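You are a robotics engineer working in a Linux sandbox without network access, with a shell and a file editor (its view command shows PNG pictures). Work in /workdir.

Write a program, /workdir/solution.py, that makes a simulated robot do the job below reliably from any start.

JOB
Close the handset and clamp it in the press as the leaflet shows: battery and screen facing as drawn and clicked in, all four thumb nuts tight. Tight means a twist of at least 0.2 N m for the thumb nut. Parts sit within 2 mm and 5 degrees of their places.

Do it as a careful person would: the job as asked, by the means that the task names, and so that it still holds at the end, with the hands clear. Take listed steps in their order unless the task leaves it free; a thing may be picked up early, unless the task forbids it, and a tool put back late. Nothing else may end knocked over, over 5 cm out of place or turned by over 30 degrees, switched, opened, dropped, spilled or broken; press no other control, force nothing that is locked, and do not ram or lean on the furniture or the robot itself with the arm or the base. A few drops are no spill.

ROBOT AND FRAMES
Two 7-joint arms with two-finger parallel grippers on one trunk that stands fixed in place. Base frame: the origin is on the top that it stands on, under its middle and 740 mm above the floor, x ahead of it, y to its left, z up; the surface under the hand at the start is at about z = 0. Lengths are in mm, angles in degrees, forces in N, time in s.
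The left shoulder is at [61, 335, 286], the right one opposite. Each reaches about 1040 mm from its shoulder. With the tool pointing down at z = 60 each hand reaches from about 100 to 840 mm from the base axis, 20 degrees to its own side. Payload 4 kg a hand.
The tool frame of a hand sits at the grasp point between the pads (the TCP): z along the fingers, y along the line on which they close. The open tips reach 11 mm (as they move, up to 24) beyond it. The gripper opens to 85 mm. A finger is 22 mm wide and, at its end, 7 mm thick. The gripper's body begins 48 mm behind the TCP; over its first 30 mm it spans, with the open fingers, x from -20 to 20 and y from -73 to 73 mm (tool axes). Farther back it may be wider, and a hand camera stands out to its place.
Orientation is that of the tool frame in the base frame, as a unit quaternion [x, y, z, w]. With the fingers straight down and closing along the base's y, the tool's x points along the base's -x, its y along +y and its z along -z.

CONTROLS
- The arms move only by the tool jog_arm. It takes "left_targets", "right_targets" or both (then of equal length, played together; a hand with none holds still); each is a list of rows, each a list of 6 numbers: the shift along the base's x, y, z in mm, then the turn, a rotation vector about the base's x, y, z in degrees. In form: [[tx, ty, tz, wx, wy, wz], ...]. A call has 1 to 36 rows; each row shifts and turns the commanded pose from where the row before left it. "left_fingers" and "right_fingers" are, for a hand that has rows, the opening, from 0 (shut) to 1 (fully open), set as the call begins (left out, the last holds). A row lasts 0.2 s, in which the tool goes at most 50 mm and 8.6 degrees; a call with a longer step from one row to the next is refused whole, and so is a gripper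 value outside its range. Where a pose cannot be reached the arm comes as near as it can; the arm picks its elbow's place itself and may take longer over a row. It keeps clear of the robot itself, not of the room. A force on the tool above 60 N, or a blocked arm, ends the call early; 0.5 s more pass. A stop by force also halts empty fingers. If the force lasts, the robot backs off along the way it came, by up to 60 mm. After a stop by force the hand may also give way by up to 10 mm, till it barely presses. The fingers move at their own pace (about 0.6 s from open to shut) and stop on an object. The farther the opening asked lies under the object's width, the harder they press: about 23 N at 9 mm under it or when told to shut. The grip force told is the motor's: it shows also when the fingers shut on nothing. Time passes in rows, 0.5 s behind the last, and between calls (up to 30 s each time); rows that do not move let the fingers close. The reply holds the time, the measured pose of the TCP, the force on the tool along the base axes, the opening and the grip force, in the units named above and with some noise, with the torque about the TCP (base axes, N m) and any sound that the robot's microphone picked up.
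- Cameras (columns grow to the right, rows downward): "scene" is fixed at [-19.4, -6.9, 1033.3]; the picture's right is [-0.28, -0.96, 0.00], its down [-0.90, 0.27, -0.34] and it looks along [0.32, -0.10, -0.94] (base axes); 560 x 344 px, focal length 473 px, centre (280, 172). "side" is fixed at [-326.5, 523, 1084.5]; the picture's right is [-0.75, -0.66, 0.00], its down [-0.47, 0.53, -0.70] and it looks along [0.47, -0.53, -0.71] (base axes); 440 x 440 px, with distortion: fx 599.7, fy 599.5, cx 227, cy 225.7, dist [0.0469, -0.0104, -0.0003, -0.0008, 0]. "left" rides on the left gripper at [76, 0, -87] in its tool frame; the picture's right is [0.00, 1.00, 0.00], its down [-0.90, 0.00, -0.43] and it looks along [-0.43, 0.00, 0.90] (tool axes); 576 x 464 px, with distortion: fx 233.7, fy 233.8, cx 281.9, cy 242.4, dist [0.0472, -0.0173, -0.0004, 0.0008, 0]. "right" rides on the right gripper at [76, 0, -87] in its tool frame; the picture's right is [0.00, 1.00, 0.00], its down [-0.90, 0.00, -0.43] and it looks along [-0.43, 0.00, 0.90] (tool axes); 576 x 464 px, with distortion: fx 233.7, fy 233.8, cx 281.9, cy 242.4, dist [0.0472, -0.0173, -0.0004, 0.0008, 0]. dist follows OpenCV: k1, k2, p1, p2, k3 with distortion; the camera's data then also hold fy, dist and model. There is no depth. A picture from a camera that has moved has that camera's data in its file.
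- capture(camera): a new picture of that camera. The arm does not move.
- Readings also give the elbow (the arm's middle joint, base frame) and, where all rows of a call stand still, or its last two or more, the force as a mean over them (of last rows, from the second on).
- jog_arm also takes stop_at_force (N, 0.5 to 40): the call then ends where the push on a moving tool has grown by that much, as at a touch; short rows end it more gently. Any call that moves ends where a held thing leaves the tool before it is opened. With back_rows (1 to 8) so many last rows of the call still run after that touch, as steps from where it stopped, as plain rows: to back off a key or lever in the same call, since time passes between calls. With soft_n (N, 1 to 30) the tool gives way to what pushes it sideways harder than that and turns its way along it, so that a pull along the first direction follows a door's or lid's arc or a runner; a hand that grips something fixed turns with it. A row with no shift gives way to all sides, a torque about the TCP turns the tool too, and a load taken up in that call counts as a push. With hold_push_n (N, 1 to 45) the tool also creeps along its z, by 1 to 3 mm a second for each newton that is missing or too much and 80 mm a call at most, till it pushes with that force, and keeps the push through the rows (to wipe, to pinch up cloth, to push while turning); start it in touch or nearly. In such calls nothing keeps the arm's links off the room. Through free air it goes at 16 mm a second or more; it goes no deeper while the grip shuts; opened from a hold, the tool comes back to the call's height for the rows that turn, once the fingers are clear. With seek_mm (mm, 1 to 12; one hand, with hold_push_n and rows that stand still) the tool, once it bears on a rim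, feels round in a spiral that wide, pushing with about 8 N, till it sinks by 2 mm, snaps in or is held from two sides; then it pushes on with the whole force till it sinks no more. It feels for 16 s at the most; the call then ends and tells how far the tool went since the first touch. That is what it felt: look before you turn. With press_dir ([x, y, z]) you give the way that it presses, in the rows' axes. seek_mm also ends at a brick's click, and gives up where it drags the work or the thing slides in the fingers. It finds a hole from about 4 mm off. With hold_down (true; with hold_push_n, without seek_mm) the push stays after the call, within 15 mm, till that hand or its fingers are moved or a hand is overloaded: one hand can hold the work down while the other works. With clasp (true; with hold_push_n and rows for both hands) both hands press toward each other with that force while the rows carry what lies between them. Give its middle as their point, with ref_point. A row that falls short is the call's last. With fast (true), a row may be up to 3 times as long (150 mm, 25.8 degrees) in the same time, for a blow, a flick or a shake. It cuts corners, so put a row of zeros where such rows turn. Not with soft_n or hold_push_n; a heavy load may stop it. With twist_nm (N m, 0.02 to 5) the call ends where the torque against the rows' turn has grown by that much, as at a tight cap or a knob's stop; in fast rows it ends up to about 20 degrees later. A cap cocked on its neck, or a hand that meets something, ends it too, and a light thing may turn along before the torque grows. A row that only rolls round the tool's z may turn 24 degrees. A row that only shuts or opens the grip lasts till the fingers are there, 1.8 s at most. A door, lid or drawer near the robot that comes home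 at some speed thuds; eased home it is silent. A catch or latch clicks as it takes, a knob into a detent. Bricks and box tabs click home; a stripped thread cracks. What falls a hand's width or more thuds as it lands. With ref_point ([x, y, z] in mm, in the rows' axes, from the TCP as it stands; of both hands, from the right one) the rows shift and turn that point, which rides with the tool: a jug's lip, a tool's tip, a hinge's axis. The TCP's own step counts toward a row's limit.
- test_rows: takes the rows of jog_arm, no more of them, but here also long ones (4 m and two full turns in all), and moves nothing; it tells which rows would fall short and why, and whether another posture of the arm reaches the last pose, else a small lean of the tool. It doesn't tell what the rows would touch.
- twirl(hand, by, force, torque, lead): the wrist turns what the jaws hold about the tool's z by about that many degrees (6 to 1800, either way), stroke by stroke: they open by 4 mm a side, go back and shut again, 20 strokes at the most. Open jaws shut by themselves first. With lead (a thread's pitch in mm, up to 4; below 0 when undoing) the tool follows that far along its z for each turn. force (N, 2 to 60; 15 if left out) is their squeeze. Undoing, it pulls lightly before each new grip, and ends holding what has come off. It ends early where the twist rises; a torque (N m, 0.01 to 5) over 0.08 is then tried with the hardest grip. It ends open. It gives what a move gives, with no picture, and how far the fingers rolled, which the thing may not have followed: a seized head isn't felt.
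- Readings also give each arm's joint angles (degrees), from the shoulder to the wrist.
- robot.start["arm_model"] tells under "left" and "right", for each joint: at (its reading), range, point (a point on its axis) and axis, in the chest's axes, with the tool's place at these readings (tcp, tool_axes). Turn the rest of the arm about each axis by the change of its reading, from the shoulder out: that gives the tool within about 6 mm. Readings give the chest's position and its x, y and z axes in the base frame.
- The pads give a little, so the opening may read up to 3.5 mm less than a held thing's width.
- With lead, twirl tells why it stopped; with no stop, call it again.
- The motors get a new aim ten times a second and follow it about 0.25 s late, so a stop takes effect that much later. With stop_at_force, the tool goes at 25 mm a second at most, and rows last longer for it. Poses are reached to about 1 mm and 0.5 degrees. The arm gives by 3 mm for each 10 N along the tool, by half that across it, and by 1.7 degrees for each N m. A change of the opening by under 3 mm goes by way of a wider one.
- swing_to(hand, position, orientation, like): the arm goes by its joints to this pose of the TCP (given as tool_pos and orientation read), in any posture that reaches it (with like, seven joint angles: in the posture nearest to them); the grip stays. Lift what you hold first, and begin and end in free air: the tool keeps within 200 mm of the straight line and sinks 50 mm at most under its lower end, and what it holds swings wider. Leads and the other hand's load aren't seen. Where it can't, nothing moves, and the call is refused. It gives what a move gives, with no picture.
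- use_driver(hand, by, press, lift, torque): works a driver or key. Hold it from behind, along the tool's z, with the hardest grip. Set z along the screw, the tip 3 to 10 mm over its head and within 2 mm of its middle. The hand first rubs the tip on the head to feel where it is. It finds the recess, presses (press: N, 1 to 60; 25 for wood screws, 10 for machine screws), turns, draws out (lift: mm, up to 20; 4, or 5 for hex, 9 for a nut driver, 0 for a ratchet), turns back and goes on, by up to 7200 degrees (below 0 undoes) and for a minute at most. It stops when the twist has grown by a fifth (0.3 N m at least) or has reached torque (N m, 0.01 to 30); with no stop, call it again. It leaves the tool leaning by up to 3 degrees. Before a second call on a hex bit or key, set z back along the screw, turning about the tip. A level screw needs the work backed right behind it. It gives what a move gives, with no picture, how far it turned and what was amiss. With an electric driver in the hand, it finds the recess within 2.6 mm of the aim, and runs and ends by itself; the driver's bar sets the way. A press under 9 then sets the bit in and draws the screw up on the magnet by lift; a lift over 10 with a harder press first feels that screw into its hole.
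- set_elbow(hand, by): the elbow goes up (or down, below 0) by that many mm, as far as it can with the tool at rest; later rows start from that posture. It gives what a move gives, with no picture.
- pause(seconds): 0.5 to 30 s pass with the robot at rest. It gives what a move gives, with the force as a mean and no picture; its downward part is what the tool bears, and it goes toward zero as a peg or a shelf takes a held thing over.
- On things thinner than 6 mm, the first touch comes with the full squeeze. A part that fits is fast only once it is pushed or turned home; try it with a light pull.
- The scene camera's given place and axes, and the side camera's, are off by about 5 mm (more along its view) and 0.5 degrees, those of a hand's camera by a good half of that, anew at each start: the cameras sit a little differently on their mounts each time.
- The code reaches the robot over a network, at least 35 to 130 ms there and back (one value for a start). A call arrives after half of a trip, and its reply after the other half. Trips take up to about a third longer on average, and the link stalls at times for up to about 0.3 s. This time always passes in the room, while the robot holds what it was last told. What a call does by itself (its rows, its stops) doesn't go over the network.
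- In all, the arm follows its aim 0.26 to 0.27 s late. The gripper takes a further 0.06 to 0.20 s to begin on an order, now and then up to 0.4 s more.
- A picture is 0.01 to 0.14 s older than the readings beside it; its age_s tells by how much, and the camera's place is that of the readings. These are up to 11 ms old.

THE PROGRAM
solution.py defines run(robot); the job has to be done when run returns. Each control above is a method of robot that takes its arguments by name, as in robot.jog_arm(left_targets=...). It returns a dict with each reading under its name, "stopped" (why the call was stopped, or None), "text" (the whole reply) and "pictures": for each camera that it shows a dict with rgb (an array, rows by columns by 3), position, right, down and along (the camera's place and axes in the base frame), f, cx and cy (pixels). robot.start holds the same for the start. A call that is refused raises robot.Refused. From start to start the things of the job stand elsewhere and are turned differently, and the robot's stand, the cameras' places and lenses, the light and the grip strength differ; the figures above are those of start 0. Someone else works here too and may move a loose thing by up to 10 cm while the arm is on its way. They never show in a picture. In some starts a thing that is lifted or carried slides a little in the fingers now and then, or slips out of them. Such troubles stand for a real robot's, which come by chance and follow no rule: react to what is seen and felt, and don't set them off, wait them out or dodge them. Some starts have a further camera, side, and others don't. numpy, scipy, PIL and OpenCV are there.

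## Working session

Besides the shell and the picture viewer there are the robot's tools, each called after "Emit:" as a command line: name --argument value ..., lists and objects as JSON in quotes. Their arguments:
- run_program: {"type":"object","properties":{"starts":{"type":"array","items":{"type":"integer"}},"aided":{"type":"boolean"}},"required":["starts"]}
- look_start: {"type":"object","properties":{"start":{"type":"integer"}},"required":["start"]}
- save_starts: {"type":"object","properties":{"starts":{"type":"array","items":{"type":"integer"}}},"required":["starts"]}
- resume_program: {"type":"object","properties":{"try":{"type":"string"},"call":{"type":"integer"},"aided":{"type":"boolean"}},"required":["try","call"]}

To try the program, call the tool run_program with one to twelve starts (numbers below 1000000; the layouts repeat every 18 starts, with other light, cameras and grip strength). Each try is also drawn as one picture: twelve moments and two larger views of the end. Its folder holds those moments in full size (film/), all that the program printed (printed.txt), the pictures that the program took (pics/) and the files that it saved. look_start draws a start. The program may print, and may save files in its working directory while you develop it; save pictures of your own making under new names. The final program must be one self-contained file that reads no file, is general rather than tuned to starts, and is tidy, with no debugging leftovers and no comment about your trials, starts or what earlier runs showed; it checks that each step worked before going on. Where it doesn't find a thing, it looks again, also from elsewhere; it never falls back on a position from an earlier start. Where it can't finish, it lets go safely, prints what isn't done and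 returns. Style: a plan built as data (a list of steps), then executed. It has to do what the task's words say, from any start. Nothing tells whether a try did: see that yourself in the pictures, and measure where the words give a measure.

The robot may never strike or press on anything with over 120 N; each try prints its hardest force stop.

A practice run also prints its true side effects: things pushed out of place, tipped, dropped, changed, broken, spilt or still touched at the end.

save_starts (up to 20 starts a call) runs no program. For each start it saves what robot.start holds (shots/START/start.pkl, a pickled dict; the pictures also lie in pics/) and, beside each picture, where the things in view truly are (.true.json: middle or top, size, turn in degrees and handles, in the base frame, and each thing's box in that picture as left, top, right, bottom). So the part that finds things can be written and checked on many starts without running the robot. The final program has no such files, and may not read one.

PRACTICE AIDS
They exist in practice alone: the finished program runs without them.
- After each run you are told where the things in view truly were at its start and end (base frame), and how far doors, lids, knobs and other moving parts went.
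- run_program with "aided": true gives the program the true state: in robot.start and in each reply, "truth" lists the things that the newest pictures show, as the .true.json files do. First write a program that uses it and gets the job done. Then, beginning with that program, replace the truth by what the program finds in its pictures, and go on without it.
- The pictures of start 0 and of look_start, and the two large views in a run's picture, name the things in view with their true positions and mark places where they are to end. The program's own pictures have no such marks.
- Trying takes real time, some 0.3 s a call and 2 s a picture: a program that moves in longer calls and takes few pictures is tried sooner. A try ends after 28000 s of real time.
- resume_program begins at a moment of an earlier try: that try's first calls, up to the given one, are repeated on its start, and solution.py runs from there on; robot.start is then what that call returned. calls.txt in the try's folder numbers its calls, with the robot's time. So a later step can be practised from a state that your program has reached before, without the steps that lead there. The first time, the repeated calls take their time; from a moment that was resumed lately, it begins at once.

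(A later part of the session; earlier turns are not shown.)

```bash
cd /workdir/dev; cat d_job.py
```

```text
# ---------------------------------------------------------------- finding and handling

LOOSE = (BLUE_PAD, HANDSET, BATTERY, SCREEN, RED_PAD, PLATE, NUT, SLEEVE)
TOUR = [(-170, -300), (-170, -150), (-170, 0), (-120, 150), (-20, 290), (40, 150), (40, -150), (40, -300)]
ROUNDS = [  # where to look from, about the base: x, y, the hand's height and its twist
    [(*offset, 230, 0) for offset in TOUR],
    [(*offset, 170, 55) for offset in TOUR],
    [(*offset, 170, -55) for offset in TOUR] + [(0, 0, 170, twist) for twist in (-80, 0, 80)]]
MOUNT_PLAY = (4, 4, 6, 0.5, 0.5, 0.5)


class Worker:
    """The right arm, its camera, and what it knows of the bench."""

    def __init__(self, robot):
        self.robot, self.arm, self.idle, self.mount = robot, Arm(robot, "right"), Arm(robot, "left"), Mount()
        self.fixtures = TRUNK + [column(arm.chain.shoulder, 94, 340) for arm in (self.arm, self.idle)]
        self.base = None
        self.seated = {}        # the parts on the press, by their places in the plan
        self.loose = []         # the parts that lie about
        self.doubts = []        # where a close look did not bear out what was seen from afar
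        self.spots = []         # free, level places that parts were taken from
        self.held = None        # the part in the fingers, at the pose where it was taken
        self.grip = None        # the tool's pose in that part's frame
        self.setbacks = 0       # in the step at hand

    @property
    def solids(self):
        parts = [self.base, *self.seated.values(), *self.loose] if self.base else []
        return self.fixtures + [solid for part in parts for solid in part.solids()]

    @property
    def deck(self):
        """The height of the base's top face."""
        return self.base.position[2] + BASE.size[2] / 2

    @property
    def in_hand(self):
        """The held part at its present pose."""
        return Part(self.held.shape, self.arm.pose @ inverse(self.grip))

    @property
    def in_doubt(self):
        """Whether a setback may have left the step's part in its place all the same."""
        return self.setbacks > 0 and not self.held

    @property
    def load(self):
        return apply(inverse(self.grip), hull_points(self.held.shape)) if self.held else ()

    def best(self, options, gap, retreat=raised):
        return next(ranked(options, self.arm.chain, hand_balls(gap), self.solids, retreat), None)

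    def go(self, pose, gap=None):
        self.arm.travel(pose, self.solids, gap, self.load)

    def look(self, at_load=False):
        self.arm.call("pause", seconds=0.5)
        picture = self.robot.capture(camera="right")["pictures"]["right"]
        return View(picture, self.arm.pose, self.arm.gap, self.mount, () if at_load else self.load)

    def look_at(self, point, height, twist=0, beyond=0):
        """A list with a picture from above the point; it is empty if the hand cannot get there."""
        options = []
        for heading, offset in itertools.product(range(0, 360, 15), (-45, 0, 50, 100, 150)):
            tool = pointing((*point[:2], height), heading) @ frame((offset, 0, 0))
            options.append((abs(offset - beyond) / 10 + abs(self.arm.chain.twist(tool) - twist) / 8, tool))
        option = self.best(options, 85)
        with contextlib.suppress(Setback):
            if option:
                self.go(option[1], None if self.held else 85)
                return [self.look()]
        return []

    def make_room(self):
        """Take the left hand out of the way, and the right one into its working posture."""
        aside = self.idle.chain.shoulder + (240, 225, 45)
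        heading = azimuth(self.idle.chain.wrist(pointing(aside, 0))) + self.idle.chain.twist(self.idle.pose)
        self.idle.move(pointing(aside, heading))
        self.arm.swing(pointing(self.arm.chain.shoulder + (260, -120, -35), -25))

    def find_press(self):
        """Find the base, and correct the camera's mount by looking at it from all round."""
        for twist, y in itertools.product((0, 50, -50), (-450, -150, 130)):
            views = self.look_at((300, y), 250, twist)
            if views and (pose := base_in(views[0])) is not None:
                break
        else:
            raise Setback("the press is not to be seen")
        centre, error = pose[:3, 3], self.mount.error
        views = self.look_at(centre, 190, 0, -45) or views
        self.note_press(fit(BASE, pose, views, (10, 10, 0, 0, 0, 5), (8, 5, 3)))
        for twist in (100, 0, -100):
            views += self.look_at(centre, 105, twist, -45)
        pose = fit(BASE, self.base.pose, views, (5, 5, 0, 0, 0, 2), (12, 8, 5, 3), MOUNT_PLAY)
        views += self.look_at(centre + (-60, 190, 0), 230) + self.look_at(centre + (0, -190, 0), 230)
        self.note_press(fit(BASE, pose, views, (5, 5, 0, 0, 0, 2), (5, 3, 2, 1.5, 1.5), MOUNT_PLAY), views)
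        if sum(support(BASE, self.base.pose, view) > 0.4 for view in views) < 3:
            self.mount.error = error
            raise Setback("the pictures of the press do not agree")

    def note_press(self, pose, views=()):
        """Take this as the base's pose; what sits on it goes along."""
        for part in self.seated.values():
            part.pose = pose @ inverse(self.base.pose) @ part.pose
        self.base = Part(BASE, pose, views=list(views))

    def check_press(self):
        """Make sure that the base still stands where it was found; else find it anew."""
        def stands(view):
            pose = fit(BASE, known, [view], (3, 3, 0, 0, 0, 2), (3, 2, 1.5))
            return support(BASE, pose, view, 0.4) > 0.4 and norm(step_to(known, pose)[:3]) < 2.5

        known = self.base.pose
        if not stands(self.look()) and not any(map(stands, self.look_at(known[:3, 3], 190, 0, -45))):
            self.find_press()

    def chance(self, shape, point, anywhere=False):
        """How likely it is that a loose part of this shape lies at this point, from 0 to 1."""
        ahead, aside = point[:2] - self.base.position[:2]
        taken = [solid for solid in (self.fixtures if anywhere else self.solids) if slope(solid.pose) < 20]
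        twins = [part.position for part in self.seated.values() if part.shape is shape and shape.bore]
        if (point[0] < -60 or ahead > 175 or not -330 < aside < (200 if shape.bore else 400)
                or any(solid.distance(np.r_[point[:2], solid.pose[2, 3]]) < 3 for solid in taken)
                or any(norm(point[:2] - other[:2]) < 14 for other in twins)):
            return 0
        return 0.7 ** sum(norm(point[:2] - other[:2]) < 14 for other in self.doubts)

    def survey(self, views=(), needed=None):
        """Find the loose parts. While one is unsure, look again, lower and from other sides.

        In the end, the needed shape is looked for on top of other things as well.
        """
        views, have = list(views), [part.shape for part in [*self.seated.values(), self.held] if part]
        stack = max([part.top for part in self.seated.values() if not part.shape.bore], default=self.deck)
        self.loose, unsure = [], [shape for shape in LOOSE if have.count(shape) < shape.count]
        for stations in ROUNDS:
            for x, y, height, twist in stations + [(0, 0, 230, 0)] * (not views) if unsure else []:
                views += self.look_at(self.base.position[:2] + (x, y), height, twist)
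            for shape in list(unsure):
                wanted, anywhere = shape.count - have.count(shape), shape is needed and stations is ROUNDS[-1]
                levels = (0, 5, 14, self.deck, 19, self.deck + GUIDE_TOP, stack) if anywhere else LOOKS[shape].levels
                self.loose = [part for part in self.loose if part.shape is not shape]
                found = find(shape, views, wanted, functools.partial(self.chance, shape, anywhere=anywhere), levels)
                self.loose += found
                if sum(not part.lying for part in found) == wanted:
                    unsure.remove(shape)

    def confirm(self, part):
        """Measure a loose part from close by."""
        shape, view = part.shape, self.look()
        levels = [level for level in LOOKS[shape].levels if abs(level - part.bottom) > 1] + [part.bottom]
        pose = measure(shape, part.pose, part.views + [view], levels).pose
        pose = fit(shape, pose, [view], (3, 3, 0, 0, 0, 0 if shape.bore and not part.lying else 3), (3, 2, 1.5))
        if score(shape, pose, view) < 0.25:
            self.doubts.append(part.position)
            raise Setback(f"the {shape.name} is not where it was seen")
        part.pose = pose

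    def reach(self, tool):
        """Come down along the open fingers, feeling the last of the way."""
        self.arm.move(backed(tool, 25))
        if self.arm.touch(tool, 6) > 3:
            raise Setback("the fingers met something on their way down")
        self.arm.settle(tool)

    def grasp(self, part, tool):
        self.reach(tool)
        miss = apply(inverse(tool), self.arm.pose[:3, 3]) * [1, 0, 1]       # the fingers centre it along y
        self.arm.fingers(part.shape.width - 9)
        self.held, self.grip = part, inverse(part.pose) @ tool @ frame(miss)
        self.check_grip()

    def pick(self, shape, suits):
        """Take up a loose part, if possible by a grip that suits what comes next."""
        if not any(part.shape is shape for part in self.loose):
            self.survey(needed=shape)
        opening = shape.width + (18 if shape.bore else 12)
        options = [option for part in self.loose if part.shape is shape for option in grips(part)]
        spare, options = itertools.tee(ranked(options, self.arm.chain, hand_balls(opening), self.solids, backed))
        options = (option for option in options if suits(inverse(option[2].pose) @ option[1]))
        for _, tool, part in itertools.islice(itertools.chain(options, spare), 12):
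            if self.arm.way(backed(tool, HOVER), self.solids, opening):
                break
        else:
            raise Setback(f"no {shape.name} is to be seen within reach")
        grip = inverse(part.pose) @ tool
        if len(part.views) < 2 or slope(part.pose) > 1:
            for twist in (60, -60):
                part.views += self.look_at(part.position, 110, twist, -45)
        self.go(backed(tool, HOVER), opening)
        self.confirm(part)
        tool = tips_above(part.pose @ grip, shape.width, part.bottom + 0.3)
        self.grasp(part, tool)
        self.loose.remove(part)
        self.arm.move(backed(tool, HOVER))
        if slope(part.pose) < 1 and part.bottom < 7 and (shape.bore or shape is PLATE):
            self.spots.append(np.r_[part.position[:2], part.bottom])

    def check_grip(self):
        if abs(self.arm.gap - self.held.shape.width + 0.5) > 3:
            raise Setback(f"the fingers do not hold the {self.held.shape.name}")

    def gauge(self):
        """Measure how the part lies in the fingers; it may have slid."""
        self.check_grip()
        shape, view = self.held.shape, self.look(at_load=True)
        pinch = backed(view.tool, 4 - tip_depth(shape.width))
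        play = (2, 0.2, 0.5, 0.2, 1, 0.2) if shape.bore else (3, 0.3, 1, 0.5, 3, 0.5)
        pose = fit(shape, view.tool @ inverse(self.grip), [view], play, axes=pinch)
        if support(shape, pose, view, 0.3) > 0.3:
            self.grip = inverse(pose) @ view.tool

    def placement(self, shape, grip, seats):
        """The best of the seats, each (cost, pose), for a part held by this grip: (cost, tool, seat)."""
        options = []
        for (cost, seat), end, angle in itertools.product(seats, shape.ends, range(0, 360, shape.period)):
            pose = seat @ spin(angle) @ end
            if (pose @ grip)[2, 2] < -0.5:
                options.append((cost, pose @ grip, pose))
        return self.best(options, shape.width + 8)

    def bring(self, shape, seats, entry, most=90):
        """Fetch a part and hold it over a seat, its underside at the entry's height, the tool leaning
        at most so far. Returns the tool's pose for the part on that seat."""
        def suits(grip):
            return slope(grip) <= most and self.placement(shape, grip, seats)

        for _ in range(4):
            if not self.held:
                self.pick(shape, suits)
            if option := suits(self.grip):
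                self.go(raised(option[1], HOVER))
                self.gauge()
                if slope(self.grip) <= most:
                    tool = option[2] @ self.grip
                    over = raised(tool, entry - Part(shape, option[2]).bottom)
                    self.arm.move(over)
                    self.arm.settle(over)
                    return tool
            self.set_aside()
        raise Setback(f"no grip brings the {shape.name} to its place")

    def lower(self, height, force=7, stride=3):
        """Go straight down until something bears. Returns how far above this height the tool is then."""
        self.arm.touch(raised(self.arm.pose, height - 4 - self.arm.pose[2, 3]), force, stride)
        return self.arm.pose[2, 3] - height

    def seek(self):
        """Press lightly and feel round for the way in."""
        self.arm.jog(np.zeros((3, 6)), hold_push_n=5, seek_mm=4, press_dir=[0, 0, -1])

    def let_go(self):
        """Open the fingers and lift the hand. Returns the part, at the pose where it was left."""
        self.check_grip()
        part = self.in_hand
        self.arm.fingers(part.shape.width + 8)
        self.held = None
        self.arm.move(raised(self.arm.pose, HOVER))
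        return part

    def set_aside(self):
        """Stand a round part on a free spot, to take it anew from above; put any other back."""
        shape = self.held.shape
        seats = [(100, self.held.pose)]
        for spot in self.spots if shape.bore else []:
            seat = frame(spot + UP * shape.size[2] / 2)
            if self.chance(shape, spot) and self.best(grips(Part(shape, seat), 0), shape.width + 18):
                seats.append((0, seat))
        option = self.placement(shape, self.grip, seats)
        if option is None:
            raise Setback(f"there is no free spot for the {shape.name}")
        self.go(raised(option[1], HOVER))
        self.arm.move(raised(option[1], 12))
        if abs(self.lower(option[1][2, 3], 4)) > 3:
            raise Setback(f"the {shape.name} did not come to rest where it should")
        self.loose.append(self.let_go())

    def inspect(self, shape, seat, slack=2):
        """The part on this seat, as pictures place it, or None if it isn't seen there."""
        views, level = [], Part(shape, seat).bottom
        for twist in (None, 60, -60):
            views += self.look_at(seat[:3, 3], level + 75, twist) if twist else [self.look()]
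            part = measure(shape, seat, views, [level])
            error = step_to(seat, part.pose)
            if part.score > 0.7 * LOOKS[shape].least and norm(error[:2]) < slack and abs(error[2]) < 3 and norm(error[3:]) < 5:
                return Part(shape, moved(seat, error * [1, 1, 0, 0, 0, 1]))
        return None

    def recover(self):
        """Get the hand clear and forget where the loose parts were. At every other setback, start afresh."""
        self.setbacks += 1
        self.arm.call("pause", seconds=1)
        if self.held and self.arm.gap < self.held.shape.width - 3.5:
            self.held = None
        if not self.held:
            self.arm.fingers(self.arm.gap + 10)
        if self.arm.pose[2, 3] < 130 and self.arm.touch(raised(self.arm.pose, HOVER), 10) > 20 and self.held:
            self.let_go()
        if self.held and self.setbacks % 2 == 0:
            self.set_aside()
        self.loose = [] if not self.held else self.loose
        if self.base and not self.held:
            self.check_press()

    def withdraw(self):
        """Put down what is held, and take the hand away from the work."""
        with contextlib.suppress(Setback):
            if self.held:
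                self.set_aside()
        with contextlib.suppress(Setback):
            self.go(pointing(self.arm.chain.shoulder + (240, -220, -20), -40))


# ---------------------------------------------------------------- the steps

def prepare(worker, step):
    worker.make_room()
    worker.find_press()
    worker.survey(worker.base.views)


def seat_of(worker, step):
    parts = [worker.base, *worker.seated.values()]
    return next(part.pose for part in parts if part.shape is step.on) @ frame(step.place)


def lay(worker, step, proud=0):
    """Lower a flat part between the guides, or the plate over the studs. It may stay a little proud."""
    seat = seat_of(worker, step)
    part = worker.in_doubt and worker.inspect(step.shape, seat, 2 + proud)
    if not part:
        entry = worker.deck + 3 + (STUD_TOP if step.shape is PLATE else GUIDE_TOP)
        height = worker.bring(step.shape, [(0, raised(seat, 7))], entry)[2, 3] - 7
        short = worker.lower(height)
        for _ in range(2):
            if short > proud + 1.5:
                worker.seek()
                short = worker.lower(height)
        if not -2.5 < short < proud + 2.5:
            raise Setback(f"the {step.shape.name} did not go down into its place")
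        worker.let_go()
        part = worker.inspect(step.shape, seat, 2 + proud)
    if not part:
        raise Setback(f"the {step.shape.name} is not seen in its place")
    worker.seated[step.place] = part


def click_in(worker, step):
    """Lay a part into the handset, rub it round till it clicks, and press on both its ends."""
    arm, seat = worker.arm, seat_of(worker, step)
    worker.seated.pop(step.place, None)
    lay(worker, step, proud=3.5)
    length, _, thickness = step.shape.size
    astray = step_to(worker.seated[step.place].pose, seat)[:3] * [1, 1, 0]
    heading, proud = azimuth(arm.pose[:3, 0]), []
    for along in (0, 0.3 * length, -0.3 * length):
        tool = pointing(apply(seat, (along, 0, thickness / 2 + tip_depth(0))), heading)
        arm.move(raised(tool, 9), gap=0)
        worker.lower(tool[2, 3] - 3, force=10, stride=1.5)
        for radius in (1.5, 2.5, 3.5):
            if not arm.snapped and arm.pose[2, 3] > tool[2, 3] + 0.4:
                circle = np.r_[[-astray], ring(radius, 0), [[radius, 0, 0], [0, 0, 0]]]
                arm.jog(np.pad(np.diff(circle, axis=0), ((0, 0), (0, 3))), hold_push_n=6)
                astray = 0 * astray
        proud.append(arm.pose[2, 3] - tool[2, 3])
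        arm.move(raised(arm.pose, 9))
    arm.move(raised(tool, HOVER))
    if proud[-1] > (1.2 if arm.snapped else 0.4):
        raise Setback(f"the {step.shape.name} did not click in")


def over_stud(worker, part):
    """Take the open fingers to above a part on its stud. Returns the tool's pose for gripping it."""
    opening = part.shape.width + 10
    option = worker.best(grips(part, 5), opening, backed)
    if option is None:
        raise Setback(f"the {part.shape.name} is out of reach")
    worker.go(backed(option[1], HOVER), opening)
    return option[1]


def feels_sleeve(worker, seat):
    """Whether the fingers, closing round a stud, find a sleeve on it."""
    tool = over_stud(worker, Part(SLEEVE, raised(seat, 8)))
    worker.reach(tool)
    worker.arm.fingers(SLEEVE.width - 5)
    found = worker.arm.gap > SLEEVE.width - 2.5
    worker.arm.fingers(SLEEVE.width + 8)
    worker.arm.move(backed(tool, HOVER))
    return found


def slip_on(worker, step):
    """Slide a sleeve down a stud. Where the fingers have no room, it slides the last bit by itself."""
    seat, tip = seat_of(worker, step), worker.deck + STUD_TOP
    if not (worker.in_doubt and feels_sleeve(worker, seat)):
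        height = worker.bring(SLEEVE, [(0, seat), (20, raised(seat, 16))], tip + 3)[2, 3]
        if worker.lower(height, force=4) > 3:
            worker.seek()
        if worker.in_hand.bottom > tip - 9:
            raise Setback("the sleeve did not go onto its stud")
        worker.let_go()
    worker.seated[step.place] = Part(SLEEVE, seat)
    worker.check_press()


def start_nut(worker, step):
    """Set a nut on a stud's tip and turn it until it withstands a light pull."""
    arm, seat, tip = worker.arm, seat_of(worker, step), worker.deck + STUD_TOP
    seat[2, 3] = tip - 1 + NUT.size[2] / 2
    if nut := worker.in_doubt and worker.inspect(NUT, seat, 3):
        worker.grasp(nut, over_stud(worker, nut))
    else:
        worker.lower(worker.bring(NUT, [(0, seat)], tip + 3, most=6)[2, 3] - 2, force=4)
    worker.seek()
    arm.jog(np.tile(np.r_[0, 0, 0, 15 * arm.pose[:3, 2]], (6, 1)), hold_push_n=3)
    if arm.touch(raised(arm.pose, 5), 4, stride=0.7) < 2.5:
        raise Setback("the nut did not take the thread")
    worker.let_go()
    worker.seated[step.place] = Part(NUT, seat)


def screw_down(worker, step):
    """Turn a nut until it bears on the plate with the step's torque."""
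    if step.place not in worker.seated:
        start_nut(worker, step)
    arm, nut, seat = worker.arm, worker.seated[step.place], seat_of(worker, step)
    worker.reach(over_stud(worker, nut))
    tight = False
    for _ in range(5):
        if not tight:
            arm.call("twirl", hand="right", by=1080, lead=PITCH, torque=step.torque)
            tight = "rose to the torque" in arm.reply["text"]
            rolled = float(arm.reply["text"].partition("fingers rolled:")[2].split()[0])
            nut.pose[2, 3] = max(seat[2, 3], nut.pose[2, 3] - PITCH * abs(rolled) / 360)
    arm.move(backed(arm.pose, HOVER))
    if not tight or nut.position[2] - seat[2, 3] > 1.5:
        raise Setback("the nut did not come tight on the plate")


# ---------------------------------------------------------------- the plan

@dataclass(frozen=True)
class Step:
    title: str
    action: Callable
    shape: Shape = BASE
    on: Shape = BASE
    place: tuple = ()       # the part's middle in the frame of what it goes on
    torque: float = 0       # N m


PLAN = [
    Step("find the press and the parts", prepare),
    Step("lay the blue pad on the base", lay, BLUE_PAD, BASE, (0, 0, 10)),
    Step("lay the open handset on the pad", lay, HANDSET, BASE, (0, 0, 15.5)),
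    Step("click the battery in", click_in, BATTERY, HANDSET, (-3.8, -7.8, -0.1)),
    Step("click the screen in", click_in, SCREEN, HANDSET, (0, 0, 4.1)),
    Step("lay the red pad on the screen", lay, RED_PAD, BASE, (0, 0, 24)),
    *[Step(f"put sleeve {number} on its stud", slip_on, SLEEVE, BASE, (*stud, 17.5))
      for number, stud in enumerate(STUDS, 1)],
    Step("lay the clear plate on", lay, PLATE, BASE, (0, 0, 31)),
    *[Step(f"{verb} nut {number}", screw_down, NUT, BASE, (*stud, 42.5), torque)
      for verb, torque in (("screw on", 0.08), ("tighten", 0.3)) for number, stud in enumerate(STUDS, 1)],
]
ATTEMPTS = 6


def carry_out(worker, step):
    worker.setbacks, worker.arm.snapped = 0, False
    while worker.setbacks < ATTEMPTS:
        try:
            step.action(worker, step)
            return True
        except Setback as setback:
            print(f"{step.title}: {setback}")
            with contextlib.suppress(Setback):
                worker.recover()
    return False


def run(robot):
    worker = Worker(robot)
    to_do = list(PLAN)
    while to_do and carry_out(worker, to_do[0]):
        to_do.pop(0)
    worker.withdraw()
    print("Not done: " + "; ".join(step.title for step in to_do) if to_do else "The handset is closed and clamped.")
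```

```bash
cd /workdir/dev; cat dbg.py spy.py truth.py vw.py mkres.py x1.py ed.py
```

```text
# ---- debugging hooks (development only)
import pickle, time, traceback
np.set_printoptions(precision=1, suppress=True, linewidth=220)
_log = None
def log(*a):
    global _log
    _log = _log or open('log.txt', 'w', buffering=1); _log.write(' '.join(map(str, a)) + '\n')
class Spy:
    def __init__(s, robot, quiet=False):
        s.r = robot; s.start = robot.start; s.Refused = robot.Refused; s.last = robot.start; s.n = 0; s.k = 0; s.quiet = quiet; s.t0 = time.time(); s.tag = ''; s.truth = None; s.worker = None
        pickle.dump({k: v for k, v in robot.start.items()}, open('start.pkl', 'wb'))
    def __getattr__(s, name):
        def f(**kw):
            r = getattr(s.r, name)(**kw); s.n += 1
            if name == 'capture':
                p = dict(r['pictures'][kw['camera']]); p['jpg'] = cv2.imencode('.png', np.array(p.pop('rgb'))[:, :, ::-1])[1]
                p['read'] = {k: v for k, v in s.last.items() if k.startswith(('right', 'clock'))}; p['truth'] = r.get('truth'); p['tag'] = s.tag; s.truth = r.get('truth'); p['state'] = s.worker and s.dump(s.worker)
                pickle.dump(p, open('v%03d.pkl' % s.k, 'wb')); log('  #%d capture v%03d %s' % (s.n, s.k, s.tag)); s.k += 1
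            elif 'clock' in r:
                if name == 'twirl' and not hasattr(Spy, 'told'): Spy.told = 1; log('KEYS', [k for k in r if not k.startswith(('left', 'right'))])
                s.last = r; h = 'left' if 'left_targets' in kw or kw.get('hand') == 'left' else 'right'
                P = np.eye(4); P[:3, :3] = Rotation.from_quat(r[h + '_orientation']).as_matrix(); t = tipping(-P[:3, 2])
                extra = [x[:110] for x in r['text'].split('\n') if not x.startswith(('left', 'right', 'clock', 'chest'))]
                opts = {k: (len(v) if k.endswith('targets') else round(v * 85) if k.endswith('fingers') else v) for k, v in kw.items() if k not in ('hand', 'position', 'orientation', 'like')}
                if not s.quiet: log('  #%d %s %s t%.0f/%.0f %s h%.1f tilt%.1f gap%.1f F%s Tz%.2f J%s %s' % (s.n, name[:5], ' '.join('%s=%s' % (k.replace('right_', '')[:4], v) for k, v in opts.items()), r['clock'], time.time() - s.t0, r[h + '_tool_pos'], azimuth((frame(turn=-t) @ P)[:3, 0]), norm(t), r[h + '_finger_gap'], np.round(r[h + '_contact_force']).astype(int), r[h + '_ft_torque'][2], str(np.round(r[h + '_joint angles']).astype(int)) + ' E' + str(np.round(r[h + '_elbow']).astype(int)), ' | '.join(extra)))
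            else: log('  #%d %s %s' % (s.n, name, r['text'][:200]))
            return r
        return f


# ---- development wrappers: log every step and compare with the truth
_run = run
def _truth(shape, point):
    T = [p for p in true_parts(SPY.truth or []) if p.shape is shape]
    return min(T, key=lambda p: norm(p.position - point)) if T else None
def _cmp(shape, pose):
    t = _truth(shape, pose[:3, 3])
    if t is None: return 'at %s slope %.1f' % (pose[:3, 3], slope(pose))
    if shape is PLATE: t.pose[2, 3] += 0
    return 'at %s slope %.1f err %s yaw %.1f ttilt %d' % (pose[:3, 3], slope(pose), pose[:3, 3] - t.position, 0 if shape.bore else (azimuth(pose[:3, 0]) - azimuth(t.pose[:3, 0]) + shape.period / 2) % shape.period - shape.period / 2, t.tilt)
def _wrap(name, after=None):
    f = getattr(Worker, name)
    def g(w, *a, **k):
        old = SPY.tag; SPY.tag = name + ' ' + ' '.join(getattr(x, 'shape', x).name for x in a + (w.held,) if isinstance(x, (Shape, Part))); SPY.worker = w
        before = None if w.grip is None else w.grip.copy(); t = time.process_time()
        try: r = f(w, *a, **k)
        except Setback as e: log('SETBACK in', name, e); raise
        finally: SPY.tag = old
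        if after: log('@', name, after(w, a, r, before), 'cpu %.1f' % (time.process_time() - t))
        return r
    setattr(Worker, name, g)
_wrap('find_press', lambda w, a, r, b: _cmp(BASE, w.base.pose) + ' mount %s sup %s' % (step_to(np.eye(4), w.mount.error), [round(float(support(BASE, w.base.pose, v)), 2) for v in w.base.views]))
_wrap('survey', lambda w, a, r, b: '\n' + '\n'.join('@    %s %s slope %.0f score %.2f n%d' % (p.shape.name, p.position, slope(p.pose), p.score, len(p.views)) for p in w.loose))
_wrap('confirm', lambda w, a, r, b: a[0].shape.name + ' ' + _cmp(a[0].shape, a[0].pose))
_wrap('gauge', lambda w, a, r, b: w.held.shape.name + ' change %s ' % step_to(inverse(b), inverse(w.grip)) + _cmp(w.held.shape, w.arm.pose @ inverse(w.grip)))
_wrap('inspect', lambda w, a, r, b: a[0].name + (' off %s ' % step_to(a[1], r.pose) + _cmp(a[0], r.pose) if r else ' NOT SEEN'))
_wrap('lower', lambda w, a, r, b: 'short %.1f' % r)
_wrap('check_press', lambda w, a, r, b: '')
ATTEMPTS = 4
for _n in ('pick', 'bring', 'set_aside', 'recover'): _wrap(_n, lambda w, a, r, b: '')
_measure = measure
def measure(shape, pose, views, levels):
    p = _measure(shape, pose, views, levels)
    if SPY.tag.startswith('inspect'): log('@   measure score %.2f err %s' % (p.score, step_to(pose, p.pose)))
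    return p
_carry = carry_out
def carry_out(worker, step):
    log('=== %s  (call %d, t %.0f)' % (step.title, SPY.n, SPY.last['clock'])); SPY.worker = worker
    pickle.dump(dump_state(worker, step), open('state%03d.pkl' % SPY.n, 'wb'))
    return _carry(worker, step)
def dump_state(w, step=None):
    P = lambda p: p and (p.shape.name, p.pose.copy())
    return dict(step=step and PLAN.index(step), base=P(w.base), seated={k: P(p) for k, p in w.seated.items()}, loose=[P(p) for p in w.loose], spots=list(w.spots), held=P(w.held), grip=w.grip, mount=w.mount.error)
_print = print
def print(*a): log('PRINT', *a); _print('[%d]' % SPY.n, *a)
def run(robot):
    global SPY
    SPY = Spy(robot); SPY.dump = dump_state
    try: _run(SPY)
    except Exception: log(traceback.format_exc()); raise
NAMES = {'press base': BASE, 'blue silicone pad': BLUE_PAD, 'open handset': HANDSET, 'long battery': BATTERY, 'new screen': SCREEN, 'red silicone pad': RED_PAD, 'stop sleeve': SLEEVE, 'press plate': PLATE, 'thumb nut': NUT}
def true_parts(things):
    out = []
    for t in things:
        sh = NAMES.get(t['name'])
        if sh is None: continue
        x, y, z = t['centre']; b = t['foot_top_z'][0]; tilt = t.get('tilt', 0)
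        if sh.bore and tilt > 60: pose = frame((x, y, z)) @ spin(t['yaw'] + 90) @ frame(turn=(0, 90, 0))
        elif sh.bore: pose = frame((x, y, b + sh.size[2] / 2 if tilt < 3 else z))
        else: pose = frame((x, y, b + sh.size[2] / 2)) @ spin(t['yaw'] + 90)
        p = Part(sh, pose); p.tilt = tilt; out.append(p)
    return out
from ds import *
SH={s.name:s for s in (BASE,BLUE_PAD,HANDSET,BATTERY,SCREEN,RED_PAD,SLEEVE,PLATE,NUT)}
def rv(run,k):
    f=glob.glob(f'/workdir/runs/{run}/v{k:03d}.pkl')[0]; p=pic(f); m=Mount(); m.error=p['state']['mount']
    v=View(p,tool_of(p),p['read']['right_finger_gap'],m); v.tag=p['tag']; v.truth=p['truth']; v.state=p['state']; return v
def crop(v,point,half=110,k=3,items=()):
    im=draw(v,list(items),k,None,False); c=np.clip((v.project(np.array(point,float))*k).astype(int),half*k,np.array(im.shape[1::-1])-half*k)
    return im[c[1]-half*k:c[1]+half*k,c[0]-half*k:c[0]+half*k].copy()
exec(compile(open('/workdir/dev/d_job.py').read(),'/workdir/dev/d_job.py','exec'),globals())
class Fake:
    Refused=ValueError
    def __init__(s,run): s.start=pickle.load(open(f'/workdir/runs/{run}/start.pkl','rb'))
def worker(run,k):
    """worker as it was at picture k"""
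    w=Worker(Fake(run)); p=pic(f'/workdir/runs/{run}/v{k:03d}.pkl'); S=p['state']; P=lambda p:p and Part(SH[p[0]],p[1])
    w.base,w.seated,w.loose=P(S['base']),{k:P(p) for k,p in S['seated'].items()},[P(p) for p in S['loose']]
    w.spots,w.held,w.grip,w.mount.error=S['spots'],P(S['held']),S['grip'],S['mount']; w.arm.reply=p['read']; return w
def desc(w,T): t=tipping(-T[:3,2]); return '%s h%.0f tilt%.0f tw%.0f J%s'%(T[:3,3].round(),azimuth((frame(turn=-t)@T)[:3,0]),norm(t),w.arm.chain.twist(T),None if (j:=w.arm.chain.solve(T)) is None else j.round())
"""mkres.py RUN STATEFILE [experiment.py]: solution.py that goes on from a saved state"""
import sys,pickle,base64,subprocess
sys.path.insert(0,'/workdir/dev')
run,sf=sys.argv[1:3]
st=pickle.load(open(f'/workdir/runs/{run}/start.pkl','rb')); state=pickle.load(open(f'/workdir/runs/{run}/{sf}.pkl','rb')); state=state.get('state',state)
subprocess.run('./mk.sh a_core b_parts c_see d_job dbg truth spy',shell=True,cwd='/workdir/dev')
blob=base64.b64encode(pickle.dumps((st['arm_model'],state))).decode()
open('/workdir/solution.py','a').write(f'''
import base64
MODEL, STATE = pickle.loads(base64.b64decode("{blob}"))
SH = {{s.name: s for s in (BASE,) + LOOSE}}
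def experiment(w):
    for step in PLAN[STATE['step']:{sys.argv[4] if len(sys.argv)>4 else ''}]:
        if not carry_out(w, step): break
    w.withdraw()
def _run(robot):
    robot.start['arm_model'] = MODEL
    w = Worker(robot); robot.worker = w; P = lambda p: p and Part(SH[p[0]], p[1])
    w.base, w.seated, w.loose = P(STATE['base']), {{k: P(p) for k, p in STATE['seated'].items()}}, [P(p) for p in STATE['loose']]
    w.spots, w.held, w.grip, w.mount.error = STATE['spots'], P(STATE['held']), STATE['grip'], STATE['mount']
    experiment(w)
'''+(open(sys.argv[3]).read() if len(sys.argv)>3 and sys.argv[3]!='-' else ''))
def experiment(w):
    w.seated[PLAN[3].place] = Part(BATTERY, frame((339.5, -113.3, 23.4)))
    for step in PLAN[3:]:
        if not carry_out(w, step): break
    w.withdraw()
def sub(f,a,b):
    s=open(f).read(); assert s.count(a)==1,(f,s.count(a),a); open(f,'w').write(s.replace(a,b))
def span(f,a,b,new):
    s=open(f).read(); i=s.index(a); j=s.index(b,i) if b else len(s); open(f,'w').write(s[:i]+new+s[j:])
```

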